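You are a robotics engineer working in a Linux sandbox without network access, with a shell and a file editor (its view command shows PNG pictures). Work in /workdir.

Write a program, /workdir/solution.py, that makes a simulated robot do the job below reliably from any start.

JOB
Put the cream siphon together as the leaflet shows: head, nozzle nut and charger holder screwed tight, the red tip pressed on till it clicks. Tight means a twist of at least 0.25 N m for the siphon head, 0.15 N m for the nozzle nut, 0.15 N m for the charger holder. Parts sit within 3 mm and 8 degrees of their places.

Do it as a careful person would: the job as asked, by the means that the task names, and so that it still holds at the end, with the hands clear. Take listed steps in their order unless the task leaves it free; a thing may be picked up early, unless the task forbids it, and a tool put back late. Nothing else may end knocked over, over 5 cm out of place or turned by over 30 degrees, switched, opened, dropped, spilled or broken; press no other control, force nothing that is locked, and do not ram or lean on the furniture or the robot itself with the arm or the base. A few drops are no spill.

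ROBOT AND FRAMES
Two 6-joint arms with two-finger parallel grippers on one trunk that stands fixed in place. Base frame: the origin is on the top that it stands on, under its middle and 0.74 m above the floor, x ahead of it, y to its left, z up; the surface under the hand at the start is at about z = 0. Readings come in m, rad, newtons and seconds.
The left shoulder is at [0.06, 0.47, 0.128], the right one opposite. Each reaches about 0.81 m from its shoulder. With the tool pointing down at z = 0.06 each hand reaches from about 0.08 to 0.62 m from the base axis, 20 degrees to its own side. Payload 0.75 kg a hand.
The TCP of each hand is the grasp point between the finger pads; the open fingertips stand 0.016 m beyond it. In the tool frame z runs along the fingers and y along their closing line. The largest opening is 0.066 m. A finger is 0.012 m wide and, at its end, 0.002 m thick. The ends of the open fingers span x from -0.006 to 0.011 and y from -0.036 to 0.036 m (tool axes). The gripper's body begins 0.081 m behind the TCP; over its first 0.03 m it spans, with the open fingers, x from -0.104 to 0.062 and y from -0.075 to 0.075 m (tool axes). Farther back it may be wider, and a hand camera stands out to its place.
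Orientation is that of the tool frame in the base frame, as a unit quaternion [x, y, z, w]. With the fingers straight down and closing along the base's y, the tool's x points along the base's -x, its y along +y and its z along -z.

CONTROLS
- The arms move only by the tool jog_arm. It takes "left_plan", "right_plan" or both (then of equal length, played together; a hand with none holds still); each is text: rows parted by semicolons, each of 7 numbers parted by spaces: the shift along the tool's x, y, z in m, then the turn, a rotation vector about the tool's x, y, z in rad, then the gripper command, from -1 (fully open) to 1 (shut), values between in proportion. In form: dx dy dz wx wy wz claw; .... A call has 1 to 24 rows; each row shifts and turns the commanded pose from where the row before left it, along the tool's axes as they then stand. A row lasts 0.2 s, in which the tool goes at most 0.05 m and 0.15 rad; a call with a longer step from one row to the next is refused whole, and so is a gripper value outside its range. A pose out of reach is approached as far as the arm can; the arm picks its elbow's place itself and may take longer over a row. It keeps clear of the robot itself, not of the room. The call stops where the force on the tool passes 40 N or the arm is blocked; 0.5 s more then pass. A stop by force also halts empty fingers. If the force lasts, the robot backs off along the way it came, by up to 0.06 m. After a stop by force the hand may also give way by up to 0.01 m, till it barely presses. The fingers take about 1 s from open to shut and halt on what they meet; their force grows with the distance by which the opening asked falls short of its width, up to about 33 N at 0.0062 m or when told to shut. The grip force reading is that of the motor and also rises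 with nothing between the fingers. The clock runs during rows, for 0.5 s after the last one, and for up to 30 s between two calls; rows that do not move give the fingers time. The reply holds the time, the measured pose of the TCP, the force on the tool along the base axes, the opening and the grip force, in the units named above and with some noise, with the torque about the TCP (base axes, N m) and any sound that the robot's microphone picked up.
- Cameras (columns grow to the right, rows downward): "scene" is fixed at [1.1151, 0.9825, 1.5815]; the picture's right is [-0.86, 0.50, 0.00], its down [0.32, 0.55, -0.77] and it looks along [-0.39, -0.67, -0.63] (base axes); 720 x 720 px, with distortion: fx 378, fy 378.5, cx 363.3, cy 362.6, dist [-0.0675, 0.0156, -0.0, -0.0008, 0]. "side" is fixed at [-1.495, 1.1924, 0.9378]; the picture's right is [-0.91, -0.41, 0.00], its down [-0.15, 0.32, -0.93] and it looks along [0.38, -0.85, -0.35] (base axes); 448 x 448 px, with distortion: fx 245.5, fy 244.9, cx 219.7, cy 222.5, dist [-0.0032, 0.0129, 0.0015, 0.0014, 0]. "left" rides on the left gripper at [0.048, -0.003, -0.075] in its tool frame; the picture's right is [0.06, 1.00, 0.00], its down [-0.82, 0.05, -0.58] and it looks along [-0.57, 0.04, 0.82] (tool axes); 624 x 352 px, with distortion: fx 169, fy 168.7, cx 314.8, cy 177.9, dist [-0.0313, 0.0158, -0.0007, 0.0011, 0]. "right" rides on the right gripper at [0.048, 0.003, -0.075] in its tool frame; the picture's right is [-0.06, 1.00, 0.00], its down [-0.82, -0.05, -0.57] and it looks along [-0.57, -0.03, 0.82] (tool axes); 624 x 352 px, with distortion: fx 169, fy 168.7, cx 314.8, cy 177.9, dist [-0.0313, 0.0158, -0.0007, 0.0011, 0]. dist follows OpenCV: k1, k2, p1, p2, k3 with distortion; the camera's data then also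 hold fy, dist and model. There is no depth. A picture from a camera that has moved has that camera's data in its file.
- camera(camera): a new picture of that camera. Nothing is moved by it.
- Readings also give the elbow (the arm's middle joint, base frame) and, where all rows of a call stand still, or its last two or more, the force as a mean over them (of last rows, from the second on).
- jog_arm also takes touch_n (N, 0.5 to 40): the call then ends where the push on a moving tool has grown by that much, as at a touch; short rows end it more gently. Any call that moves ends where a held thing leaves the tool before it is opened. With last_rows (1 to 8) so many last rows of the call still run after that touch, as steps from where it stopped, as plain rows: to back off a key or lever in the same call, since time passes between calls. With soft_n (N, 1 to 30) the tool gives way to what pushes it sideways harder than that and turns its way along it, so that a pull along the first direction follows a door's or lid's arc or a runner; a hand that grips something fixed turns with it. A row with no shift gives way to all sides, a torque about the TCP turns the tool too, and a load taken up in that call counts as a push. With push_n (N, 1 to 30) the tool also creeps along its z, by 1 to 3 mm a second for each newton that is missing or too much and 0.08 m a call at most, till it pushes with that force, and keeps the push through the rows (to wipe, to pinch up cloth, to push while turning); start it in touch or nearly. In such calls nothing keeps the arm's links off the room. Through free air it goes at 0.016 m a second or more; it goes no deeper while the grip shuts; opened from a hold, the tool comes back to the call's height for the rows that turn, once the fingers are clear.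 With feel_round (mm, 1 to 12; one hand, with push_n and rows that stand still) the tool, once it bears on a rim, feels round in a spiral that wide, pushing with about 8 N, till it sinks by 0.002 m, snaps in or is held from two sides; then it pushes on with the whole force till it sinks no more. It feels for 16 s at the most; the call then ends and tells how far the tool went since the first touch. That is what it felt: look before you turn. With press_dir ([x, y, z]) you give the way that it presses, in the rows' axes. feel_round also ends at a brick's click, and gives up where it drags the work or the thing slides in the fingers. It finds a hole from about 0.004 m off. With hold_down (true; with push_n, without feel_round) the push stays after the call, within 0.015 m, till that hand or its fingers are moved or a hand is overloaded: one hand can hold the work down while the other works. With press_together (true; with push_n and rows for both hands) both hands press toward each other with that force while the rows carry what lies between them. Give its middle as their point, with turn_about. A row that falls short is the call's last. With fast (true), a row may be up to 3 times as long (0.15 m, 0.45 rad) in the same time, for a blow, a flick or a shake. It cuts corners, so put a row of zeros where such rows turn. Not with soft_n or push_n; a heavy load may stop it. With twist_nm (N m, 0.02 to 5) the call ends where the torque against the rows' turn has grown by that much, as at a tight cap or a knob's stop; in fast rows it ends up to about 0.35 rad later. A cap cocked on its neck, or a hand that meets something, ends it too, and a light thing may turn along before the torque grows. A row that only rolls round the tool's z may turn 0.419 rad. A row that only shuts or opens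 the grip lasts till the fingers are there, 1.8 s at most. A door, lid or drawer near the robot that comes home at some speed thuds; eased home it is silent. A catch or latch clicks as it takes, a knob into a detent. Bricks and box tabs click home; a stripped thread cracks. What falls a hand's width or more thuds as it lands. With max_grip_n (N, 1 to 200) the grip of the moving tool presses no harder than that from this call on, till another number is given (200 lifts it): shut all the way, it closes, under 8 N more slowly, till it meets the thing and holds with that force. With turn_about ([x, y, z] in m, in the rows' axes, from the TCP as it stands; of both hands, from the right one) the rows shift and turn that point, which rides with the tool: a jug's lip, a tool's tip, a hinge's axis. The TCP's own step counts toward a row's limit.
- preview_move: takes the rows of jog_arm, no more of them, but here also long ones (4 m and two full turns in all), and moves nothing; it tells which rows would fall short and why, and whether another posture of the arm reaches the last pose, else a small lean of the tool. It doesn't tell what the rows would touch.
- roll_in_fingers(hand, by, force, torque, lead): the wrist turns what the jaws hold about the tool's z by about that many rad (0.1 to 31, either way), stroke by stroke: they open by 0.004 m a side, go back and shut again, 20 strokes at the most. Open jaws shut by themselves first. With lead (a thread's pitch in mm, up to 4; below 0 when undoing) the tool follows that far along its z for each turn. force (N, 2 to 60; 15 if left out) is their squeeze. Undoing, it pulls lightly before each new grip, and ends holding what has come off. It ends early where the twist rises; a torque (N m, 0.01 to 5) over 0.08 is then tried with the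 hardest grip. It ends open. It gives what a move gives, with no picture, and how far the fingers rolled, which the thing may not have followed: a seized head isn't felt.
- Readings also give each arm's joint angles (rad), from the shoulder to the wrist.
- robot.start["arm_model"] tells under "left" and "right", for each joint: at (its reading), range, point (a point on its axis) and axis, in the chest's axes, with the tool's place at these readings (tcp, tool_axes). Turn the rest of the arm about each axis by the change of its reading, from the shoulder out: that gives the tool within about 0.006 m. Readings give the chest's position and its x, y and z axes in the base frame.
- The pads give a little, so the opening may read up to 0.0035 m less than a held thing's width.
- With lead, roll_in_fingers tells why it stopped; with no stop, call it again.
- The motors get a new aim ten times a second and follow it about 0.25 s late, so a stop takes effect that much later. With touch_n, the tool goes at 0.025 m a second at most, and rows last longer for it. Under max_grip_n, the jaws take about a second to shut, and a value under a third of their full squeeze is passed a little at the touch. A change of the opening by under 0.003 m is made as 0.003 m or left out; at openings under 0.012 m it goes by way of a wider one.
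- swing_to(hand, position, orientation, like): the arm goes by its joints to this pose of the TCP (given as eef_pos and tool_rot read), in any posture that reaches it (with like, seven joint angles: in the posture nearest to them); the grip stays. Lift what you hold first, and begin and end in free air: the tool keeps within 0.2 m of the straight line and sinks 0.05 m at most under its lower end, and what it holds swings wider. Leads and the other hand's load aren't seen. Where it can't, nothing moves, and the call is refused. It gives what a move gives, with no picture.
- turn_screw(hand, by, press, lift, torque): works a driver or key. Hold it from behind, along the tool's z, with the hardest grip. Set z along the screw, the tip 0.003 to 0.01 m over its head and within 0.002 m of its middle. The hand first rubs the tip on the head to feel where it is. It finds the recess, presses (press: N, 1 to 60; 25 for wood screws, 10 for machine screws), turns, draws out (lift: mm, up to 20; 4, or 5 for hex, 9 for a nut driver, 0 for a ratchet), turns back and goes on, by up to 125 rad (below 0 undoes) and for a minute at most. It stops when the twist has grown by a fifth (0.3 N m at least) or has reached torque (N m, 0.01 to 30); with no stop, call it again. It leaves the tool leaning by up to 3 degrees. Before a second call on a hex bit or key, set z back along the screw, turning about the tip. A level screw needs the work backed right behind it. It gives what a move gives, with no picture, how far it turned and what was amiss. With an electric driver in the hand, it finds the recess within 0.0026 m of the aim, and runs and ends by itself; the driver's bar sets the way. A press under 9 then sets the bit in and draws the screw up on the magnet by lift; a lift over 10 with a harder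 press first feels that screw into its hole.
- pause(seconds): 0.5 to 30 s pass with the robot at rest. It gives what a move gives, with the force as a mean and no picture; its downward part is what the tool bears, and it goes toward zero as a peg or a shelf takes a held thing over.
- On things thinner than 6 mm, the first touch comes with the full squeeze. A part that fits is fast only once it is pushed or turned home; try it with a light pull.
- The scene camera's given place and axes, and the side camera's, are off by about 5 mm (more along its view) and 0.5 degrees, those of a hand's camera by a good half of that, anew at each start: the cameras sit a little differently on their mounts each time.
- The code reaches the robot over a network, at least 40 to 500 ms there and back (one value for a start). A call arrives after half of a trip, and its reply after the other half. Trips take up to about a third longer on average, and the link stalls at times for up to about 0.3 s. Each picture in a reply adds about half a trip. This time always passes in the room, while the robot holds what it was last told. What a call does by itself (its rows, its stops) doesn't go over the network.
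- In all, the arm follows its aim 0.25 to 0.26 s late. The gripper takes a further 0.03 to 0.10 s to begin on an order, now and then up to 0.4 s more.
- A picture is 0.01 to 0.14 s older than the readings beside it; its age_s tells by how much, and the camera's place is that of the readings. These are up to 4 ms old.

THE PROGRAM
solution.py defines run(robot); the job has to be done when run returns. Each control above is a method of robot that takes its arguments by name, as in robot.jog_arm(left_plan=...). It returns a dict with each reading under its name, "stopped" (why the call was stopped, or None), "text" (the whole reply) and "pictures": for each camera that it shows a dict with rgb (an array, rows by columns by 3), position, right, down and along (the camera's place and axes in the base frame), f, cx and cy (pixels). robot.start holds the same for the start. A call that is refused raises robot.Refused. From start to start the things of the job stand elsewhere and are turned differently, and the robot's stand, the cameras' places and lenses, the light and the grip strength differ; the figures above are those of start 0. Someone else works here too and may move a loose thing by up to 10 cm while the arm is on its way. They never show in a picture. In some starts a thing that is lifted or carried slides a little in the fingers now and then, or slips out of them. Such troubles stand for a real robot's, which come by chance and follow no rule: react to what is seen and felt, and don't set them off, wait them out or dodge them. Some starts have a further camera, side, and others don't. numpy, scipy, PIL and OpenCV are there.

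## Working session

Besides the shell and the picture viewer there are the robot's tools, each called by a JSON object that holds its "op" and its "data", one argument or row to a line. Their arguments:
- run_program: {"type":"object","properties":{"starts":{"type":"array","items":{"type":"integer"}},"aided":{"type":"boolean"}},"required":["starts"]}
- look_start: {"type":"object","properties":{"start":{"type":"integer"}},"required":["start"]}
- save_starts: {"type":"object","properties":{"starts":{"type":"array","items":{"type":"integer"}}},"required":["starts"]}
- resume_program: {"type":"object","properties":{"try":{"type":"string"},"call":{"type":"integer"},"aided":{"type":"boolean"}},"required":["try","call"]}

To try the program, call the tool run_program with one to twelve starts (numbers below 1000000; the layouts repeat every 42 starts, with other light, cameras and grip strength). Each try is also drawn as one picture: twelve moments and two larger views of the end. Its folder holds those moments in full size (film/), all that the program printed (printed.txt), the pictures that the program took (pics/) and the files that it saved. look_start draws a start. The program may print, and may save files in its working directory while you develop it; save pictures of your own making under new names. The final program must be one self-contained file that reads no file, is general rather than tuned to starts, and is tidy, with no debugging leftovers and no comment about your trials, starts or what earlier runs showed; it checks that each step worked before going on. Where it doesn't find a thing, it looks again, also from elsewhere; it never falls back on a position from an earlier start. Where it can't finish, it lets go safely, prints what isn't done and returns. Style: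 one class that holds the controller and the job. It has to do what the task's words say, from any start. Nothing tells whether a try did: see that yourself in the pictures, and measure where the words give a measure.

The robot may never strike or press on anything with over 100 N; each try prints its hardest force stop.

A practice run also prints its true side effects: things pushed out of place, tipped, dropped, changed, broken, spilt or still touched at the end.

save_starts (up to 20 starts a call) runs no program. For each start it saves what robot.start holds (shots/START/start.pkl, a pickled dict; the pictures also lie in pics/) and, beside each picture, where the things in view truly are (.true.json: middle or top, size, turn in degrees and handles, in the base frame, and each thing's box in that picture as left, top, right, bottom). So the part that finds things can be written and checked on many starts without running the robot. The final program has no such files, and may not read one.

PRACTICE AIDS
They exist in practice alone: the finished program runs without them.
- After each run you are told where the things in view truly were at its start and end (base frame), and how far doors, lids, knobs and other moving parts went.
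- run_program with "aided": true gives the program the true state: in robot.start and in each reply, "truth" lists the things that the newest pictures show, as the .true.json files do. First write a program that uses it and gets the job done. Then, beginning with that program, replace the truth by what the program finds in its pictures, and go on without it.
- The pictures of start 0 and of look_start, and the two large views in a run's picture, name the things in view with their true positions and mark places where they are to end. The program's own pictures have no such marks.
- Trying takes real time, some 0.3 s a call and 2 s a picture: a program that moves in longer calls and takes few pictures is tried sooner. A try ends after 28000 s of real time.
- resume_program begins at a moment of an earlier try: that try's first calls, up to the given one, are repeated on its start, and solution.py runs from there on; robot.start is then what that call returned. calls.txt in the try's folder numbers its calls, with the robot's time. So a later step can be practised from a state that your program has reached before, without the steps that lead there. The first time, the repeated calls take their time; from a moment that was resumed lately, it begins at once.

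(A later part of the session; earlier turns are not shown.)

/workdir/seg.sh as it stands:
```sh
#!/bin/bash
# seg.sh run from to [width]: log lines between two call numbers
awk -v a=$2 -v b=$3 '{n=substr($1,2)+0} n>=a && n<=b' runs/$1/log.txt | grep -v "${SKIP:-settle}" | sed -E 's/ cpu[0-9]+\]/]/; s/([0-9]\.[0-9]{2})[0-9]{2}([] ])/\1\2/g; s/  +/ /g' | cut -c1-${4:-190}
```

```bash
cd /workdir; for s in 8 11; do SKIP="settle\|fit gasket" ./seg.sh 027_start$s 90 400 130 | grep -v "lowered" | sed -E 's/ [0-9]+s\]/]/' | head -75; done
```

```text
[91] refit built 0.661 [-0.46 -0.44 0.29] 5.683e-15
[96] match gasket [0.35 0.26 0. ] [(0.09, 1.0), (0.1, -1.0)]
[103] match gasket [0.31 0.23 0. ] [(0.71, 1.0), (0.42, -1.0)]
[103] found gasket 0.71 [0.31 0.24 0.016 ] [ 0.00 -0.00 1. ]
[109] match gasket [0.31 0.24 0. ] [(0.72, 1.0), (0.37, -1.0)]
[109] grasp gasket left cost 1.78 tilt -0.04 [ 0.78 0.09 2. -0. 1.14 -0.43] 0.024
[116] width gasket 0.0077
[117] bring 1.07 [ 1.13 0.13 1.5 -0.02 1.57 -1.32]
[122] offset [ 2.79 1.86 28.81] [ 0.00 -0.02]
[127] offset [ 0.06 0.41 10.12] [ 0.14 -0.15]
[133] offset [-0.04 -0.07 4.41] [ 0.13 -0.14]
[134] sink [-0.12 -0.16 0.48] 0 4.5 3.2
[135] sink [ 0.46 -0.99 -2.31] 0 4.5 3.5
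[136] level [-0.24 0.63 -2.84] [-3.1, 7.5, -3.3]
[137] level [-1.065 -0.74 -3.12] [4.5, -7.8, 1.5]
[138] level [-0.88 -0.19 -2.43] [3.5, -7.4, 1.5]
[139] level [-0.53 -0.39 -3.68] [3.1, -6.1, 2.3]
[140] sink [-0.48 -0.33 -3.62] 2.413 4.5 1.2
[141] sink [-0.29 -0.40 -5.85] 1.446 4.5 5.6
[142] RES (0, 0) 5.852 ([0.244, 0.102, 0.151], 74.0, 1, [0.145, 0.156]) ([0.243, 0.102, 0.08], 77.0, 0, [0.01, 0.15])
[145] offset [ 0.03 -0.85 5.61] [-0.00 -0.00]
[155] offset [-0.72 0.54 3.03] [ 0.09 -0.08]
[165] offset [0.00 0.37 3.24] [ 0.12 -0.12]
[166] sink [-0.01 0.26 -0.665 ] 0 4.5 -3.6
[167] sink [-0.42 0.14 -1.53] 0.52 4.5 3.6
[168] level [-0.06 0.30 -2.96] [-4.9, 7.8, -2.3]
[169] level [-0.61 -1.65 -2.72] [3.3, -6.8, 2.1]
[170] level [-0.45 -0.50 -2.46] [3.2, -6.7, 1.8]
[171] level [-0.78 -0.19 -2.533 ] [2.5, -5.8, 3.0]
[172] sink [-0.98 -0.23 -2.55] 2.972 4.5 8.4
[173] sink [-0.33 0.22 -3.79] 4.114 4.5 10.4
[174] sink [-0.11 0.205 -4.419 ] 5.381 4.5 10.2
[176] RES (1.3, 0) 4.419 ([0.244, 0.102, 0.151], 73.0, 2, [0.145, 0.158]) ([0.243, 0.102, 0.08], 77.0, 0, [0.01, 0.15])
[179] offset [-5.29 -3.87 1.47] [-0.00 -0.01]
[189] TROUBLE the bottle is not where it stood
[192] STOPPED jog_arm stopped in row 13 (left hand): the force on the tool passed its limit at 70 N (the readings are from af
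[195] STOPPED jog_arm stopped in row 15 (left hand): the force on the tool passed its limit at 51 N (the readings are from af
[244] match tip [ 0.21 -0.03 0. ] [(0.63, -0.4), (0.64, 0.4), (0.57, -0.1), (0.64, 0.4)]
[244] found tip 0.64 [ 0.21 -0.03 0.01] [ 0.92 -0.01 0.38]
[244] match gasket [-0.07 -0.592 0. ] [(0.12, -1.0), (0.13, 1.0)]
[244] match gasket [-0.03 -0.59 0. ] [(0.16, 1.0), (0.2, -1.0)]
[244] match gasket [0.20 0.16 0. ] [(0.19, -1.0), (0.19, -0.9), (0.21, 1.0)]
[244] match gasket [0.32 0.26 0. ] [(0.12, -1.0), (0.12, 1.0)]
[244] match gasket [-0.02 -0.38 0. ] [(0.25, -1.0), (0.2, 1.0)]
[244] match gasket [-0.018 -0.56 0. ] [(0.17, 1.0), (0.14, -1.0)]
[244] match gasket [0.65 0.32 0. ] [(0.19, 1.0), (0.19, -1.0)]
[244] match gasket [0.22 0.13 0. ] [(0.17, -1.0), (0.16, 1.0), (0.18, -0.9)]
[244] match holder [ 0.37 -0.13 0. ] [(0.73, -0.0), (0.73, -0.0), (0.38, 0.1), (0.73, -0.0)]
[244] found holder 0.73 [ 0.37 -0.13 0.02] [ 0.92 0.37 -0.03]
[244] match head [ 0.30 -0.05 0. ] [(0.55, 1.0), (0.45, 1.0), (0.54, 1.0)]
[244] found head 0.55 [ 0.30 -0.06 0.02] [0.00 0.015 0.99]
[244] match piston [0.20 0.02 0. ] [(0.66, 1.0), (0.46, -1.0), (0.47, 0.0)]
[244] found piston 0.66 [0.20 0.02 0.01] [0.00 0.00 0.99]
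[244] match charger [0.42 0.16 0. ] [(0.78, 1.0), (0.24, 0.1), (0.21, 0.0)]
[244] found charger 0.77 [0.426 0.16 0.04] [ 0.00 -0.00 1. ]
[244] match nut [0.325 0.16 0. ] [(0.54, -0.0), (0.42, 0.1), (0.42, 0.0), (0.4, 0.1)]
[244] found nut 0.536 [0.326 0.168 0.02] [ 0.42 0.90 -0.04]
[250] refit built 0.12 [ 0.40 -0.96 -0.54] 2.684e-15
[256] match bottle [0.25 0.10 0. ] [(0.18, 1.0)]
[263] match bottle [0.106 0.13 0. ] [(0.21, 1.0)]
[263] match bottle [ 0.32 -0.02 0. ] [(0.3, 1.0)]
[263] match bottle [0.12 0.17 0. ] [(0.23, 1.0)]
[263] match bottle [0.23 0.10 0. ] [(0.2, 1.0), (0.18, 1.0)]
[263] match bottle [0.19 0.16 0. ] [(0.18, 1.0), (0.19, 1.0)]
[263] match bottle [0.38 0.17 0. ] [(0.27, 1.0)]
[263] match bottle [0.22 0.00 0. ] [(0.38, 1.0), (0.24, 1.0)]
[263] match bottle [0.32 0.14 0. ] [(0.19, 1.0)]
[263] found bottle 0.38 [0.19 0.00 0.08] [0.09 0.033 0.99]
[268] match bottle [0.19 0.00 0. ] [(0.17, 1.0), (0.14, 1.0)]
[277] match bottle [0.10 0.11 0. ] [(0.19, 1.0)]
[277] match bottle [0.05 0.04 0. ] [(0.18, 1.0)]
[277] match bottle [0.153 0.15 0. ] []
[277] match bottle [ 0.33 -0.035 0. ] [(0.25, 1.0)]
[277] match bottle [ 0.17 -0.11 0. ] [(0.26, 1.0)]
[277] match bottle [ 0.23 -0.07 0. ] [(0.3, 1.0), (0.21, 1.0)]
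[98] width gasket 0.0081
[99] STOPPED jog_arm stopped in row 6 (left hand): the held thing left the tool; the commanded pose is now the measured one
[99] TROUBLE the gasket slipped out of the left hand
[109] refit built 0.65 [-0.82 -0.137 -0.24] 3.418e-16
[114] inspect gasket 0.41 [-0.95 0.29 -3.60] 0.03894
[114] truth ('gasket', [0.195, 0.227, 0.016], -7.0, 0, [0.01, 0.021]) ('bottle', [0.209, -0.087, 0.08], 87.0, 0, [0.01, 0.15]
[161] match gasket [0.19 0.22 0. ] [(0.72, 1.0), (0.52, -1.0)]
[161] found gasket 0.72 [0.19 0.22 0.01] [0.01 0.02 0.99]
[165] match gasket [0.19 0.22 0. ] [(0.68, 1.0), (0.33, -1.0)]
[165] grasp gasket left cost 2.113 tilt 0.44 [ 0.92 0.2 1.95 0.07 1.41 -2.91] 0.024
[173] width gasket 0.0081
[174] bring 1.04 [ 1.35 0.47 1.06 -0.01 1.16 -0.08]
[181] offset [-0.97 2.65 28.80] [ 0.00 -0.01]
[184] offset [-1.32 -0.64 10.83] [ 0.215 -0.02]
[188] offset [ 0.36 -0.05 2.63] [ 0.20 -0.026 ]
[189] sink [ 0.14 -0.36 -0.15] 0 7.506 2.2
[190] sink [-0.651 0.23 -1.60] 0.16 7.506 1.6
[191] level [-0.57 0.16 -0.156 ] [-2.8, 8.2, -3.5]
[192] level [ 0.45 -0.41 -3.38] [3.0, -10.8, 3.2]
[193] level [ 0.96 -0.39 -1.45] [1.8, -10.0, 2.4]
[194] level [ 1.71 -1.33 0.07] [2.7, -9.4, 5.3]
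[195] sink [ 1.35 -0.816 0.059 ] 2.971 7.858 3.5
[196] sink [ 0.94 -0.47 0.02] 5.915 7.858 2.4
[197] sink [ 0.89 -0.93 -0.05] 8.799 7.858 14.8
[199] RES (0, 0) 0.05561 ([0.209, -0.087, 0.155], 120.0, 1, [0.149, 0.161]) ([0.208, -0.087, 0.08], 86.0, 0, [0.01, 0.15])
[202] offset [2.657 3.07 2.98] [-0.00 -0.00]
[211] offset [-0.24 -0.00 10.15] [0.20 0.02]
[221] offset [ 0.35 -0.20 3.05] [ 0.20 -0.01]
[222] sink [-0.10 0.21 -0.59] 0 7.568 2.2
[223] sink [ 1.41 0.40 -1.69] 0.25 7.568 1.9
[224] level [-0.98 -0.18 -0.59] [-3.0, 9.4, -3.0]
[225] level [-0.46 -0.04 -3.21] [2.7, -10.9, 3.1]
[226] level [ 0.79 -0.53 -1.56] [1.8, -10.5, 4.1]
[227] level [ 0.772 -1.063 0.13] [1.3, -8.3, 5.0]
[228] sink [ 0.85 -0.98 0.194 ] 3.083 7.875 2.1
[229] sink [ 0.79 -1.05 -0.01] 5.768 7.875 4.1
[230] sink [ 0.70 -1.143 -0.09] 8.645 7.875 13.9
[232] RES (1.3, 0) 0.09764 ([0.21, -0.088, 0.155], 120.0, 3, [0.148, 0.161]) ([0.208, -0.087, 0.08], 85.0, 0, [0.01, 0.15])
[235] offset [4.40 0.72 6.20] [0.00 0.00]
[242] offset [0.04 0.29 8.69] [0.20 0.02]
[253] offset [0.93 0.14 3.12] [ 0.20 -0.01]
[259] offset [-0.08 0.15 2.77] [ 0.20 -0.01]
[260] sink [ 1.38 1.04 -1.05] 0 7.554 2.7
[261] level [-1.16 0.48 -0.13] [-2.7, 9.6, -2.4]
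[262] level [ 1.06 -1.058 -2.92] [2.1, -10.0, 2.4]
[263] level [ 1.29 -1.29 -1.20] [2.7, -9.9, 3.8]
[264] level [ 1.57 -0.73 0.44] [2.5, -9.3, 4.7]
[265] sink [ 1.15 -0.77 0.61] 3.255 7.858 2.8
[266] sink [ 0.06 -0.99 -0.40] 4.721 7.858 3.7
[267] sink [ 0.196 -0.953 -0.553] 7.504 7.858 10.8
[269] RES (-1.3, 0) 0.553 ([0.207, -0.088, 0.154], 120.0, 1, [0.148, 0.16]) ([0.209, -0.088, 0.08], 85.0, 0, [0.01, 0.15])
[272] offset [1.28 0.09 4.31] [-0.00 0.00]
[281] offset [0.48 0.20 2.78] [0.19 0.02]
[282] sink [ 1.32 -0.90 -0.24] 0 7.657 -4.1
[283] sink [ 0.52 -0.72 -0.72] 1.535 7.657 3.3
[284] sink [ 0.00 0.31 -3.68] 0 7.657 5.4
[285] level [-2.13 1.99 -1.70] [-2.9, 9.0, -3.1]
[286] level [-0.11 -1.08 -3.10] [1.5, -9.9, 3.5]
[287] level [ 0.65 -1.42 -1.14] [2.2, -10.6, 3.0]
[288] level [ 1.902 -0.49 0.59] [1.2, -9.1, 5.5]
[289] sink [ 2.00 -0.54 0.71] 3.18 7.811 3
[290] sink [ 1.18 -1.43 0.586 ] 5.993 7.811 6.1
[291] sink [ 0.11 -1.30 0.24] 8.48 7.811 11.7
[293] RES (0, 1.3) -0.24 ([0.21, -0.086, 0.156], 120.0, 1, [0.15, 0.162]) ([0.208, -0.087, 0.08], 86.0, 0, [0.01, 0.15])
[296] offset [ 3.75 -0.55 2.75] [ 0.00 -0.002 ]
[306] offset [ 1.34 -0.29 1.45] [0.19 0.01]
[309] offset [ 0.28 -0.25 2.48] [0.19 0.01]
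[310] sink [ 1.38 -0.53 -0.58] 0 7.618 -3.5
[311] sink [ 1.00 -0.01 -2.81] 0 7.618 2.3
[312] level [-1.73 0.90 -2.14] [-2.3, 8.9, -2.4]
[313] level [ 0.58 -0.55 -2.41] [2.9, -10.3, 3.6]
[314] level [ 0.779 -0.52 -0.98] [2.1, -8.8, 3.7]
[315] level [ 1.33 -1.62 0.61] [2.0, -9.3, 5.5]
[316] sink [ 0.97 -1.63 0.58] 2.965 7.861 7.2
[317] sink [-0.10 -1.319 0.285 ] 5.508 7.861 9.4
```

```bash
cd /workdir && wc -l src/*.py && cat src/a_head.py src/b_parts.py
```

```text
   228 src/a_head.py
   336 src/b_parts.py
   153 src/c_fit.py
   136 src/c_seek.py
   386 src/d_motion.py
   282 src/e_see.py
   230 src/f_hands.py
   151 src/g_screw.py
   137 src/h_job.py
     9 src/z_end.py
  2048 total
"""Puts the cream siphon together with two arms, guided by the two hand cameras.

The arms first calibrate themselves from pictures of the room. Each part is then found by fitting its
outline to several pictures, taken up, lined up over its seat while the other hand's camera watches from
the side, set in, and screwed or pressed home while the other hand holds the bottle.
"""
from contextlib import suppress
from functools import cache
from itertools import combinations, product
from types import SimpleNamespace as Record

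import cv2
import numpy as np
from scipy import ndimage
from scipy.sparse import csgraph
from scipy.spatial import ConvexHull, cKDTree
from scipy.spatial.transform import Rotation

MM = 0.001
UP = np.array([0.0, 0.0, 1.0])

# ---------------------------------------------------------------- geometry


def unit(v):
    v = np.asarray(v, float)
    return v / np.maximum(np.linalg.norm(v, axis=-1, keepdims=True), 1e-12)


def length(v):
    return np.linalg.norm(v, axis=-1)


def turn(axis, angle):
    """Rotation about a coordinate axis, for one angle or an array of them."""
    angle = np.asarray(angle, float)
    i, j = (axis + 1) % 3, (axis + 2) % 3
    R = np.zeros(angle.shape + (3, 3))
    R[..., axis, axis] = 1
    R[..., i, i] = R[..., j, j] = np.cos(angle)
    R[..., j, i] = np.sin(angle)
    R[..., i, j] = -np.sin(angle)
    return R


def rotation(v):
    return Rotation.from_rotvec(v).as_matrix()


def rotvec(R):
    return Rotation.from_matrix(R).as_rotvec()


def pose(R=np.eye(3), p=(0.0, 0.0, 0.0)):
    R, p = np.asarray(R, float), np.asarray(p, float)
    M = np.zeros(np.broadcast_shapes(R.shape[:-2], p.shape[:-1]) + (4, 4))
    M[..., :3, :3], M[..., :3, 3], M[..., 3, 3] = R, p, 1
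    return M


def invert(M):
    R = np.swapaxes(M[..., :3, :3], -1, -2)
    return pose(R, -(R @ M[..., :3, 3:])[..., 0])


def apply(M, points):
    return np.asarray(points) @ np.swapaxes(M[..., :3, :3], -1, -2) + (M[..., None, :3, 3] if M.ndim > 2 else M[:3, 3])


def shifted(M, by):
    return pose(M[..., :3, :3], M[..., :3, 3] + by)


def about(point, spin):
    """The move that turns by a rotation vector about a point."""
    return pose(rotation(spin), point - rotation(spin) @ point)


def frame(z, x=(1.0, 0.013, 0.007)):
    """Axes with the given z, and with x as near to the given one as can be."""
    z = unit(z)
    y = unit(np.cross(z, x))
    return np.stack([np.cross(y, z), y, np.broadcast_to(z, y.shape)], -1)


def pointing(heading, tilt=0.0, lean=0.0):
    """Tool axes: fingers down, then tilted toward the heading that the hand's camera faces."""
    return turn(2, heading) @ turn(1, -np.asarray(tilt)) @ turn(0, lean) @ np.diag([-1.0, 1.0, -1.0])


def between(A, B, shares):
    swing = rotvec(B[:3, :3] @ A[:3, :3].T)
    return pose(rotation(np.outer(shares, swing)) @ A[:3, :3], A[:3, 3] + np.outer(shares, B[:3, 3] - A[:3, 3]))


def skew(v):
    return np.cross(np.eye(3), v[..., None, :])


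# ---------------------------------------------------------------- the arms

SIDE = {"left": 1.0, "right": -1.0}
OTHER = {"left": "right", "right": "left"}
SHOULDER = np.array([0.06, 0.47, 0.128])
UPPER_ARM = np.array([0.05955, 0.0, 0.3])
FOREARM, HAND = 0.3, 0.1997
LOWEST = np.array([-3.054, -1.815, 0.035, -3.054, -1.832, -3.054])
HIGHEST = np.array([3.054, 1.221, 3.106, 3.054, 2.199, 3.054])
BENT = 0.25  # with less of a bend in the wrist, its two rolls cannot be told apart
PLAY = np.array([0.0015, 0.016, 0.006, 0.001, 0.001, 0.001])  # half of each joint's dead band from friction
STIFFNESS = np.array([200.0, 200.0, 200.0, 50.0, 50.0, 15.0])  # N m for each radian by which a joint is held back
TRAVEL = np.array([1.5, 1.5, 1.2, 0.7, 0.8, 0.5])  # what a radian of each joint counts in a path's length
WIDEST, FINGERTIP = 0.066, 0.016
PAD = np.array([0.003, 0.0, 0.006])  # middle of the finger pads, tool frame

# Balls that cover the hand (x, y, z, radius in mm); those of a finger count y from its inner face.
FINGER_BALLS = MM * np.array([
    (0, 1.5, 13, 3), (6.5, 1.5, 13, 3), (0, 2.5, 6, 3.5), (7, 2.5, 6, 3.5), (1, 4.5, -3, 4.5), (8, 4.5, -3, 4.5),
    (1, 6.5, -13, 6), (11, 6.5, -13, 6), (2, 9, -26, 8), (13, 9, -26, 8), (4, 15, -44, 13), (18, 15, -44, 13),
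    (5, 19, -62, 16), (18, 19, -62, 16)])
BODY_BALLS = MM * np.array(
    [(x, y, -100, 24) for x in (-15, 15) for y in (-58, -29, 0, 29, 58)]
    + [(47, 0, -86, 19), (-52, 0, -115, 28), (-84, 0, -114, 26), (-70, 0, -135, 26), (-7, 0, -148, 46), (0, 0, -200, 45)])
# A finger as two convex pieces, by cross sections: z, least x, greatest x, inner y, outer y in mm.
FINGER_PIECES = ([(16, -2.5, 9, 0, 2), (-37, -7, 21, 1.3, 21)],
                 [(-35, -7, 20, 1.3, 20), (-44, -8, 30, 1.5, 32), (-60, -9, 33, 2, 35), (-85, -12, 14, 2.5, 45)])
BODY_PIECES = ([(-75, -35, 35, -78, 78), (-130, -35, 35, -78, 78)], [(-95, -106, -30, -25, 25), (-150, -90, -30, -25, 25)],
               [(-130, -45, 35, -40, 40), (-240, -45, 45, -45, 45)])


def chain(side, q):
    """Tool pose, joint axes and a point on each axis, for one set of joint angles or many."""
    q = np.moveaxis(np.asarray(q, float), -1, 0)
    upper = turn(2, -side * q[0]) @ turn(1, q[1])
    fore = upper @ turn(1, q[2] - np.pi / 2)
    bent = fore @ turn(0, -side * q[3]) @ turn(1, q[4])
    R = bent @ turn(0, -side * q[5]) @ turn(1, np.pi / 2)
    zero = np.zeros(upper.shape[:-1])
    shoulder = zero + SHOULDER * (1, side, 1)
    elbow = shoulder + upper @ UPPER_ARM
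    wrist = elbow + FOREARM * fore[..., 0]
    axes = np.stack([zero - side * UP, upper[..., 1], upper[..., 1], -side * fore[..., 0], bent[..., 1], -side * bent[..., 0]], -2)
    return pose(R, wrist + HAND * R[..., 2]), axes, np.stack([shoulder, shoulder, elbow, wrist, wrist, wrist], -2)


def jacobian(side, q, point=(0.0, 0.0, 0.0)):
    tool, axes, pivots = chain(side, q)
    return np.vstack([np.cross(axes, apply(tool, point) - pivots).T, axes.T])


def postures(side, tool):
    """Both wrist postures for each tool pose; NaN where it is out of reach."""
    span = tool[..., :3, 3] - HAND * tool[..., :3, 2] - SHOULDER * (1, side, 1)
    heading, out, far, upper = np.arctan2(span[..., 1], span[..., 0]), length(span[..., :2]), length(span), length(UPPER_ARM)
    with np.errstate(invalid="ignore"):
        lean = np.arctan2(out, span[..., 2]) - np.arccos((upper ** 2 + far ** 2 - FOREARM ** 2) / (2 * upper * far))
    pitch = -np.arctan2(span[..., 2] - upper * np.cos(lean), out - upper * np.sin(lean))
    lift = lean - np.arctan2(UPPER_ARM[0], UPPER_ARM[2])
    A = turn(1, -pitch) @ turn(2, -heading) @ tool[..., :3, :3] @ turn(1, -np.pi / 2)
    return np.stack([np.stack([-side * heading, lift, pitch - lift + np.pi / 2,
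                               -side * np.arctan2(s * A[..., 1, 0], -s * A[..., 2, 0]), s * np.arccos(A[..., 0, 0].clip(-1, 1)),
                               -side * np.arctan2(s * A[..., 0, 1], s * A[..., 0, 2])], -1) for s in (1, -1)], -2)


def nearest(options, q):
    """Of two wrist postures the one nearer to q, with its rolls counted on from those of q."""
    options = q + (options - q + np.pi) % (2 * np.pi) - np.pi
    return options[np.argmin(np.abs(options - q).sum(-1))]


def weight_torque(side, q):
    """About the torque that each joint bears from the arm's weight."""
    tool, axes, pivots = chain(side, q)
    shoulder, elbow, wrist = (pivots[..., i:i + 1, :] for i in (0, 2, 3))
    links = (((shoulder + elbow) / 2, 8.0, 1), ((elbow + wrist) / 2, 7.0, 2),
             (wrist + 0.09 * tool[..., None, :3, 2] - 0.02 * tool[..., None, :3, 0], 9.0, 5))
    return sum(weight * (np.cross(middle - pivots, -UP) * axes).sum(-1) * (np.arange(6) <= last) for middle, weight, last in links)


# An arm's errors: joint offsets, joint sag per N m, shift and tilt of its foot, shift and turn of its camera.
ERROR_SPREAD = np.array([0.035] * 6 + [1e-6, 0.002, 0.003, 0.005, 0.005, 0.005]
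                        + [0.002, 0.002, 0.002, 0.003, 0.003, 1e-6] + [0.003] * 3 + [0.005] * 3)


def foot_pose(side, errors):
    R, foot = rotation(errors[15:18]), SHOULDER * (1, side, 0)
    return pose(R, foot - R @ foot + errors[12:15])


def true_angles(side, errors, q):
    return q + errors[:6] + errors[6:12] * weight_torque(side, q)


def true_tool(side, errors, q):
    return foot_pose(side, errors) @ chain(side, true_angles(side, errors, q))[0]


def true_mount(errors, mount):
    return pose(rotation(errors[21:24]), errors[18:21]) @ mount


def hand_balls(opening):
    fingers = FINGER_BALLS + (0, opening / 2, 0, 0)
    return np.vstack([fingers, fingers * (1, -1, 1, 1), BODY_BALLS])


def hull(sections, side=1, offset=0.0):
    corners = [(x * MM, side * (y * MM + offset), z * MM) for z, x0, x1, y0, y1 in sections for x in (x0, x1) for y in (y0, y1)]
    return np.unique(ConvexHull(corners).equations.round(7), axis=0)


def hand_hulls(opening, body):
    fingers = [hull(piece, side, opening / 2) for piece in FINGER_PIECES for side in (1, -1)]
    return fingers + [hull(piece) for piece in BODY_PIECES if body]


def behind_hulls(hulls, eye, points, margin):
    """Which points are hidden from the eye by convex pieces; the pieces count wider by a margin per metre of distance."""
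    hidden = np.zeros(len(points), bool)
    rays = points - eye
    for planes in hulls:
        start = planes[:, :3] @ eye + planes[:, 3]
        rate = rays @ planes[:, :3].T - margin * length(rays)[:, None]
        at = -start / np.where(np.abs(rate) < 1e-12, 1e-12, rate)
        hidden |= np.where(rate < 0, at, 0).max(1).clip(0) < np.where(rate >= 0, at, 1).min(1).clip(max=1)
    return hidden


# ---------------------------------------------------------------- the parts

SAMPLE = 0.6 * MM  # spacing of outline points
DEPTH_CELL, RIM = 0.25 * MM, 120  # the map of a solid's cross section: its cells, and how many of them lie round it


def solid(profile, place=np.eye(4)):
    """A solid of revolution. The profile is a closed outline: radius, height (mm) and how plainly that corner shows."""
    table = np.array(profile, float)
    corners, creases = table[:, :2] * MM, table[:, 2]
    steps = np.roll(corners, -1, 0) - corners
    normals = unit(steps[:, ::-1] * (1, -1))
    rings, walls = [], []
    for corner, step, before, after, crease in zip(corners, steps, np.roll(normals, 1, 0), normals, creases):
        convex = before[0] * after[1] - before[1] * after[0] > 0
        if corner[0] > 0 and (convex or crease):
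            angles = np.linspace(0, 2 * np.pi, int(2 * np.pi * corner[0] / SAMPLE), endpoint=False)
            rings.append(np.column_stack([np.tile([*corner, *before, *after, crease, convex], (len(angles), 1)), angles]))
        if after[0] > 0.05:
            count = max(1, round(length(step) / SAMPLE))
            walls.append(np.column_stack([corner + np.outer((np.arange(count) + 0.5) / count, step), np.tile(after, (count, 1))]))
    radius, low, high = corners[:, 0].max(), corners[:, 1].min(), corners[:, 1].max()
    middle = int(radius / DEPTH_CELL) + RIM
    filled = np.zeros((int((high - low) / DEPTH_CELL) + 2 * RIM, 2 * middle + 1), np.uint8)
    for side in (1, -1):
        cv2.fillPoly(filled, [np.round(16 * ((corners * (side, 1) - (0, low)) / DEPTH_CELL + (middle, RIM))).astype(np.int32)], 1, shift=4)
    depth = (cv2.distanceTransform(filled, cv2.DIST_L2, 5) - cv2.distanceTransform(1 - filled, cv2.DIST_L2, 5))[:, middle:] * DEPTH_CELL
    return Record(place=place, rings=np.vstack(rings), walls=np.vstack(walls), depth=depth, radius=radius, low=low, high=high)


def depth_in(body, points):
    """How deep the points (in the solid's frame) lie in it; negative outside."""
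    spots = np.stack([(points[..., 2] - body.low) / DEPTH_CELL + RIM, length(points[..., :2]) / DEPTH_CELL], -1)
    cells = (spots + 0.5).clip(0, np.array(body.depth.shape) - 1).astype(int)
    return body.depth[cells[..., 0], cells[..., 1]] - DEPTH_CELL * (length(spots - cells) - 1).clip(0) * 0.85


def rod(start, end, radius):
    start, end = np.array(start, float), np.array(end, float)
    size = length(end - start)
    return solid([(0, 0, 0), (radius, 0, 0), (radius, size, 0), (0, size, 0)], pose(frame(end - start, (0, 1, 0)), start * MM))


def outline(body, eye, stride):
    """Contours and creases of a solid as seen from the eye: points, tangents, outward normals, weights, contour flags."""
    away, bearing = np.hypot(eye[0], eye[1]), np.arctan2(eye[1], eye[0])
    r, z, r0, z0, r1, z1, crease, convex, angle = body.rings[::stride].T
    across, above = away * np.cos(angle - bearing) - r, eye[2] - z
    front0, front1 = r0 * across + z0 * above > 0, r1 * across + z1 * above > 0
    contour = (front0 != front1) & (convex > 0)
    keep = contour | (front0 & front1 & (crease > 0))
    rings = np.column_stack([r, z, r0 + r1, z0 + z1, angle, np.where(contour, 1, crease), contour])[keep]
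    walls = body.walls[stride // 2::stride]
    cosine = (walls[:, 0] - walls[:, 3] * (eye[2] - walls[:, 1]) / walls[:, 2]) / max(away, 1e-9)
    walls, cosine = walls[np.abs(cosine) < 1], cosine[np.abs(cosine) < 1]
    walls = [np.column_stack([walls, bearing + side * np.arccos(cosine), np.ones((len(walls), 2))]) for side in (1, -1)]
    r, z, out, rise, angle, weight, contour = np.vstack([rings, *walls]).T
    radial = np.column_stack([np.cos(angle), np.sin(angle), 0 * angle])
    normals = unit(radial * out[:, None] + UP * rise[:, None])
    tangents = np.cross(UP, radial)
    tangents[len(rings):] = np.cross(normals, tangents)[len(rings):]
    return radial * r[:, None] + UP * z[:, None], tangents, normals, weight, contour > 0


def behind_solid(body, eye, points):
    """Which points the solid hides from the eye, all in the solid's frame."""
    rays = eye - points
    far = length(rays)
    rays = rays / far[:, None]
    flat = np.maximum((rays[:, :2] ** 2).sum(1), 1e-9)
    middle = -(points[:, :2] * rays[:, :2]).sum(1) / flat
    half = np.sqrt(np.maximum(middle ** 2 - ((points[:, :2] ** 2).sum(1) - body.radius ** 2) / flat, 0))
    ends = (np.array([[body.low], [body.high]]) - points[:, 2]) / np.where(np.abs(rays[:, 2]) < 1e-9, 1e-9, rays[:, 2])
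    first = np.maximum(np.maximum(middle - half, ends.min(0)), 0)
    last = np.minimum(np.minimum(middle + half, ends.max(0)), far)
    hidden = last - first > 0.7 * MM
    along = first[hidden, None] + (last - first)[hidden, None] * np.linspace(0.1, 0.98, 26) ** 1.5
    inside = points[hidden, None] + rays[hidden, None] * along[..., None]
    hidden[hidden] = (depth_in(body, inside) > 0.55 * MM).any(1)
    return hidden


VALVE = np.array([16.0, 0.0, 0.0]) * MM  # the two bosses, in the head's frame
INLET = np.array([-15.6, 0.0, 0.0]) * MM
# Each part's z runs from the end that goes on first to the end that stays on top.
< truncated lines 326-329 >
...[(15.8, 0, 1), (20.3, 0, 1), (20.3, 8.3, 0), (23.3, 8.3, 1), (23.3, 11, 1), (15.8, 11, 1)])],
    "head": [solid([(0, 15, 0), (25, 15, 0), (25, 0, 1), (29.9, 0, 1), (29.9, 15, 0.3), (29.9, 22, 0), (26.9, 28.3, 1), (0, 28.3, 0)]),
             solid([(4.3, 26, 0), (7.1, 26, 0), (7.1, 28.3, 0.3), (7.1, 46, 1), (4.3, 46, 1)], pose(p=VALVE)),
             solid([(4.8, 26, 0), (9.2, 26, 0), (9.2, 28.3, 0.3), (9.2, 42.3, 1), (4.8, 42.3, 1)], pose(p=INLET)),
             rod((23, 0, 34), (36, 0, 35), 3), rod((35, 0, 35), (47, 0, 11), 3)],
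    "piston": [solid([(0, 0, 0), (2.7, 0, 0.5), (3.5, 0.9, 0), (3.5, 17.5, 0), (5.9, 17.5, 1), (5.9, 26, 0.5), (0, 26, 0)])],
    "nut": [solid([(7.5, 0, 1), (10.7, 0, 0.3), (11.5, 0.8, 0), (11.5, 17.5, 0.4), (10.8, 21.4, 0.7), (4.7, 21.4, 0.3), (4.7, 33, 0.7),
                   (3.3, 33, 1), (3.3, 18, 0), (7.5, 18, 0)])],
    "charger": [solid([(0, 0, 0), (4.2, 0, 1), (4.2, 11, 0.3), (6.9, 14.8, 0), (8.8, 20, 0), (8.8, 56, 0), (7.7, 60.3, 0),
                       (4.5, 64, 0.3), (0, 64, 0)])],
    "holder": [solid([(10, 0, 0.6), (12.6, 0, 0.15), (13.3, 0.7, 0), (13.3, 65.5, 0), (10.5, 72, 0.1), (0, 72, 0), (0, 69, 0), (10, 69, 0)])],
    "tip": [solid([(4.7, 0, 1), (7.7, 0, 0.7), (7.7, 16, 0), (9.1, 25.7, 0), (7.9, 32.8, 0), (5.5, 37.6, 0.5), (4.5, 37.6, 1)])],
    "nest": [solid([(4.5, 0, 0), (16, 0, 0.5), (16, 14, 0.7), (4.5, 14, 1)])],
}
SHAPES["other nest"] = SHAPES["nest"]
SHAPES["siphon"] = [rod((0, 0, 0), (0, 0, 225), 32)]  # about the room that it takes when put together
SHAPES["sweep"] = [rod((0, 0, 128), (0, 0, 230), 55), rod((0, 0, 230), (0, 0, 400), 115)]  # what the screwing hand needs over the bottle
HEIGHT = {name: solids[0].high for name, solids in SHAPES.items()}
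RADIUS = {name: solids[0].radius for name, solids in SHAPES.items()}


def taken(height, depth, width, force, tilt, level, aside=0.0):
    return Record(height=height * MM, depth=depth * MM, width=width * MM, force=force, tilt=tilt, level=level, aside=aside * MM)


# Where the pads meet each part's axis and how far that is from the fingertips, its width there (mm), the squeeze (N),
# how far the hand may tilt when the part stands (rad), and how much a tilt counts against the grasp.
GRIPS = {"bottle": taken(133, 7, 48, 200, 0.9, 0.3), "gasket": taken(9.6, 3.6, 8, 8, 0.6, 1.0, 19.3), "head": taken(13, 8, 59.8, 200, 0.7, 0.5),
         "piston": taken(22, 3.5, 11.8, 28, 0.9, 0.0), "nut": taken(12, 8, 23, 28, 0.9, 0.0), "charger": taken(44, 7, 17.6, 28, 0.9, 0.0),
         "holder": taken(48, 9, 27, 28, 0.9, 0.0), "tip": taken(10, 5.5, 15.4, 12, 0.9, 0.0)}


def seated(base, axis, mouth, depth, entered, loose, home, push=3.0):
    return Record(base=base, axis=axis, mouth=mouth * MM, depth=depth * MM, entered=entered * MM, loose=loose * MM, home=home * MM, push=push)


# The parts in the leaflet's order: what each goes on and where; the height of the mouth there; how far the hand lowers it from the
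# mouth, and how far at least; the height of its end when it lies loose and when it is home (mm); the push that sets it on (N).
SEATS = {"gasket": seated("bottle", 0 * UP, 140, 5, 2.4, 132, 132), "head": seated("bottle", 0 * UP, 142.7, 10, 5, 134, 128, 4.5),
         "piston": seated("head", VALVE, 46, 16, 4, 30, 30), "nut": seated("head", VALVE, 56, 16, 5, 40, 37),
         "charger": seated("head", INLET, 42.3, 11, 5, 32, 32), "holder": seated("head", INLET, 96, 57, 18, 39, 33),
         "tip": seated("nut", 0 * UP, 33.5, 6, 2, 29, 22, 6.0)}
# How the hand takes a part from above to drive it home: where the pads meet it and how far that is from the fingertips (m); for a thread
# also how far the hand rises to turn back, the pitch (m), the squeeze while it runs free (N) and the twist that counts as tight (N m).
DRIVES = {"head": Record(height=0.015, depth=0.008, lift=0.04, pitch=0.002, squeeze=8, tight=0.25),
          "nut": Record(height=0.014, depth=0.007, lift=0.0, pitch=0.001, squeeze=12, tight=0.15),
          "holder": Record(height=0.06, depth=0.008, lift=0.0, pitch=0.0015, squeeze=12, tight=0.15),
          "tip": Record(height=0.029, depth=0.002)}


def centred(place, grip):
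    """The place of a part in the tool's frame once the pads have squared it up between them."""
    middle, axis = apply(place, grip.height * UP), unit(place[:3, 2] * (1, 0, 1))
    middle[1] = np.sign(middle[1]) * grip.aside
    return pose(frame(axis, place[:3, 0]), middle - grip.height * axis)


def slanted(toward, share, ahead=-0.0025):
    """A frame in a mouth in which a ring's edge dips, by a share of the full slant, on the side that it is toward."""
    toward = unit(toward * (1, 1, 0))
    return pose(rotation(0.2 * share * np.cross(UP, toward)), ahead * toward)


def distance_to(name, place, points):
    """About how far the points are from a part."""
    return -np.max([depth_in(body, apply(invert(place @ body.place), points)) for body in SHAPES[name]], 0)


def part_balls(name):
    radius, height = RADIUS[name], HEIGHT[name]
    size = min(radius, height / 2)
    ring = [(0, 0)] if size > 0.9 * radius else [(np.cos(a), np.sin(a)) for a in np.arange(10) * np.pi / 5]
    levels = np.linspace(size, height - size, int(np.ceil((height - 2 * size) / size)) + 1)
    balls = [((radius - size) * x, (radius - size) * y, z, 1.15 * size) for x, y in ring for z in levels]
    extras = [(*apply(body.place, (0, 0, z)), 1.4 * body.radius) for body in SHAPES[name][1:] for z in (body.low, body.high)]
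    return np.array(balls + extras)


def middle_of(name, place):
    return apply(place, (0, 0, HEIGHT[name] / 2))


def within(name, place, points, margin):
    """Which points lie in the cylinder round a part, made larger by the margin."""
    local = apply(invert(place), points)
    return (length(local[..., :2]) < RADIUS[name] + margin) & (np.abs(local[..., 2] - HEIGHT[name] / 2) < HEIGHT[name] / 2 + margin)


def moved(parts, M):
    return {name: M @ place for name, place in parts.items()}


def end_over_end(name, place):
    return place @ pose(turn(0, np.pi), HEIGHT[name] * UP)


# ---------------------------------------------------------------- pictures


def picture_pose(picture):
    u, _, v = np.linalg.svd(np.column_stack([picture["right"], picture["down"], picture["along"]]))
    return pose(u @ v, picture["position"])


def lens_of(picture):
    return Record(focal=np.array([picture["f"], picture.get("fy", picture["f"])]), centre=np.array([picture["cx"], picture["cy"]]),
                  warp=np.array(picture.get("dist", [0.0] * 5), float), size=np.array(picture["rgb"].shape[1::-1]))


def project(lens, camera, points):
    local = (points - camera[:3, 3]) @ camera[:3, :3]
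    flat = local[..., :2] / np.maximum(local[..., 2:], 1e-4)
    r2 = np.minimum((flat ** 2).sum(-1, keepdims=True), 9)
    k1, k2, p1, p2 = lens.warp[:4]
    warped = flat * (1 + k1 * r2 + k2 * r2 ** 2 + 2 * (flat @ (p2, p1))[..., None]) + r2 * (p2, p1)
    return warped * lens.focal + lens.centre


def rays_of(lens, pixels):
    matrix = np.array([[lens.focal[0], 0, lens.centre[0]], [0, lens.focal[1], lens.centre[1]], [0, 0, 1]])
    flat = cv2.undistortPointsIter(np.asarray(pixels, float).reshape(-1, 1, 2), matrix, lens.warp, None, None, (3, 40, 1e-9))
    return unit(np.column_stack([flat[:, 0], np.ones(len(flat))]))


def sample(image, pixels):
    grid = np.float32(pixels).reshape(-1, pixels.shape[-2], 2)
    values = cv2.remap(image, grid, None, cv2.INTER_LINEAR, borderMode=cv2.BORDER_REPLICATE)
    return values.reshape(pixels.shape[:-1] + image.shape[2:])


def in_sight(view, points, margin=2.0):
    """Which points lie in the picture, and not behind a hand (margin in pixels)."""
    pixels = project(view.lens, view.camera, points)
    seen = (pixels > 2).all(-1) & (pixels < view.lens.size - 3).all(-1)
    for to_tool, hulls in view.hands:
        seen[seen] = ~behind_hulls(hulls, apply(to_tool, view.camera[:3, 3]), apply(to_tool, points[seen]), margin / view.lens.focal[0])
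    return seen


def features(view):
    """Features off the robot's hands: their rays in the camera's frame, and their descriptions.

    They are sought in a stereographic redrawing of the picture, in which shapes stay the same all over the wide view."""
    scale, half = 2.6 * view.lens.focal[0], np.array([285, 200])

    def rays_at(spots):
        flat = (spots - half) / scale
        square = (flat ** 2).sum(-1, keepdims=True)
        return np.concatenate([2 * flat, 1 - square], -1) / (1 + square)

    grid = np.dstack(np.meshgrid(np.arange(2 * half[0]), np.arange(2 * half[1])))
    drawn = sample(view.smooth.mean(2), project(view.lens, np.eye(4), rays_at(grid)))
    points, marks = cv2.SIFT_create(contrastThreshold=0.01, enable_precise_upscale=True).detectAndCompute(np.uint8(drawn), None)
    spots, sizes = np.array([point.pt for point in points]), np.array([point.size for point in points])
    rays = rays_at(spots)
    pixels = project(view.lens, np.eye(4), rays)
    keep = in_sight(view, apply(view.camera, 2 * rays), margin=6) & (sizes < 14) & (np.minimum(pixels, view.lens.size - pixels).min(1) > 6)
    return Record(rays=rays[keep], marks=np.sqrt(marks / marks.sum(1, keepdims=True))[keep], sizes=sizes[keep],
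                  spots=np.unique(spots[keep], axis=0, return_index=True, return_inverse=True)[1:])


def matches(first, second, cameras, gate):
    """Pairs of features that look alike and whose rays meet within the gate (rad), with how unlike they are."""
    rays0, rays1 = first.rays @ cameras[0][:3, :3].T, second.rays @ cameras[1][:3, :3].T
    base = unit(cameras[1][:3, 3] - cameras[0][:3, 3])
    fits = np.abs(np.float32(unit(np.cross(base, rays0))) @ np.float32(rays1.T)) < gate
    fits &= np.arccos(rays1 @ base) > np.arccos(rays0 @ base)[:, None] - gate
    alike = (first.marks @ second.marks.T) * fits
    best = alike.argmax(1)
    runner_up, winner = np.sqrt(2 - 2 * np.partition(alike, -2, 1)[:, -2:].clip(max=1)).T
    i = np.flatnonzero((alike.argmax(0)[best] == np.arange(len(best))) & (winner < 0.8 * runner_up) & (winner < 0.42))
    if gate > 0.05 and len(i) >= 10:
        flat0, flat1 = (rays[:, :2] / rays[:, 2:] for rays in (first.rays[i], second.rays[best[i]]))
        agree = cv2.findEssentialMat(flat0, flat1, np.eye(3), cv2.RANSAC, 0.99, 0.006, 300)[1]
        i = i[:0] if agree is None else i[agree.ravel() > 0]
    i = i if len(i) >= (10 if gate > 0.05 else 5) else i[:0]
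    return [(unlike, *pair) for unlike, *pair in zip(winner[i], *(f.spots[0][f.spots[1].ravel()][k] for f, k in ((first, i), (second, best[i]))))]


def tracks(found, cameras, gate):
    """Features followed through several pictures: for each sighting its picture, its track and its ray."""
    links = sorted((unlike, (a, i), (b, j)) for a, b in combinations(range(len(found)), 2)
                   for unlike, i, j in matches(found[a], found[b], (cameras[a], cameras[b]), gate))
    track_of = {}
    for _, *ends in links:
        one, two = (track_of.setdefault(end, {end[0]: end[1]}) for end in ends)
        if not one.keys() & two.keys():
            both = {**one, **two}
            eyes = cameras[list(both), :3, 3]
            rays = np.array([cameras[a, :3, :3] @ found[a].rays[i] for a, i in both.items()])
            if len(both) == 2 or gate > 0.05 or length(unit(meeting_point(eyes, rays) - eyes) - rays).max() < gate:
                track_of.update(dict.fromkeys(both.items(), both))
    chosen = {id(track): track for track in track_of.values() if len(track) >= 3}.values()
    sightings = np.array([(a, number, *found[a].rays[i]) for number, track in enumerate(chosen) for a, i in track.items()])
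    return sightings[:, 0].astype(int), sightings[:, 1].astype(int), sightings[:, 2:]


def meeting_point(eyes, rays):
    across = np.eye(3) - rays[:, :, None] * rays[:, None]
    return np.linalg.solve(across.sum(0) + 1e-7 * np.eye(3), (across @ eyes[..., None]).sum(0)[:, 0] + 1e-6 * rays[0])


def summed(index, values, count):
    total = np.zeros((count,) + values.shape[1:])
    np.add.at(total, index, values)
    return total


def adjust_bundle(cameras_of, errors, spread, picture, track, rays, focal, widths):
    """The errors with which all sightings agree; also the tracked points, their scatter (m) and the misses (pixels)."""
    cameras = cameras_of(errors)
    n, m = len(cameras), track.max() + 1
    seen = (cameras[picture, :3, :3] @ rays[..., None])[..., 0]
    eyes, across = cameras[picture, :3, 3], np.eye(3) - seen[:, :, None] * seen[:, None]
    points = np.linalg.solve(summed(track, across, m) + 1e-6 * np.eye(3), summed(track, across @ eyes[..., None], m))[..., 0]
    ahead = summed(track, ((points[track] - eyes) * seen).sum(1), m) / np.bincount(track)
    unlikely = ((ahead < 0.05) | (ahead > 6))[track]
    points[track[unlikely]] = (eyes + 2 * seen)[unlikely]
    for width in widths:
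        cameras = cameras_of(errors)
        moved = np.array([cameras_of(errors + 1e-6 * e) for e in np.eye(len(errors))])
        spin = moved[..., :3, :3] @ np.swapaxes(cameras[:, :3, :3], 1, 2)
        by_error = np.concatenate([moved[..., :3, 3] - cameras[:, :3, 3], spin[..., [2, 0, 1], [1, 2, 0]]], -1).reshape(len(errors), -1).T / 1e-6
        seen = (cameras[picture, :3, :3] @ rays[..., None])[..., 0]
        span = points[track] - cameras[picture, :3, 3]
        far, toward = length(span), unit(span)
        miss = (toward - seen) * focal
        trust = (1 / (1 + (length(miss) / width) ** 2) / 0.3 ** 2)[:, None, None]
        by_point = (np.eye(3) - toward[:, :, None] * toward[:, None]) * (focal / far)[:, None, None]
        by_camera = np.concatenate([-by_point, skew(seen) * focal], 2)
        point_t, camera_t = trust * np.swapaxes(by_point, 1, 2), trust * np.swapaxes(by_camera, 1, 2)
        ranges = summed(track, far, m) / np.bincount(track)
        scatter = np.linalg.inv(summed(track, point_t @ by_point, m) + np.eye(3) / (0.3 * ranges[:, None, None]) ** 2)
        point_pull = summed(track, point_t @ miss[..., None], m)
        shared = np.zeros((m, n, 6, 3))
        shared[track, picture] = camera_t @ by_point
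        shared = shared.reshape(m, 6 * n, 3)
        reduced = -np.tensordot(shared @ scatter, shared, ((0, 2), (0, 2)))
        for i, block in enumerate(summed(picture, camera_t @ by_camera, n)):
            reduced[6 * i:6 * i + 6, 6 * i:6 * i + 6] += block
        pull = summed(picture, camera_t @ miss[..., None], n).ravel() - (shared @ (scatter @ point_pull)).sum(0).ravel()
        change = -np.linalg.solve(by_error.T @ reduced @ by_error + np.diag(spread ** -2), by_error.T @ pull + errors / spread ** 2)
        moves = -(scatter @ (point_pull + ((by_error @ change) @ shared)[..., None]))[..., 0]
        errors = errors + change
        points = points + moves * np.minimum(1, 0.4 * ranges / (length(moves) + 1e-9))[:, None]
    return errors, points, np.sqrt(np.trace(scatter, axis1=1, axis2=2)), length(miss)
```

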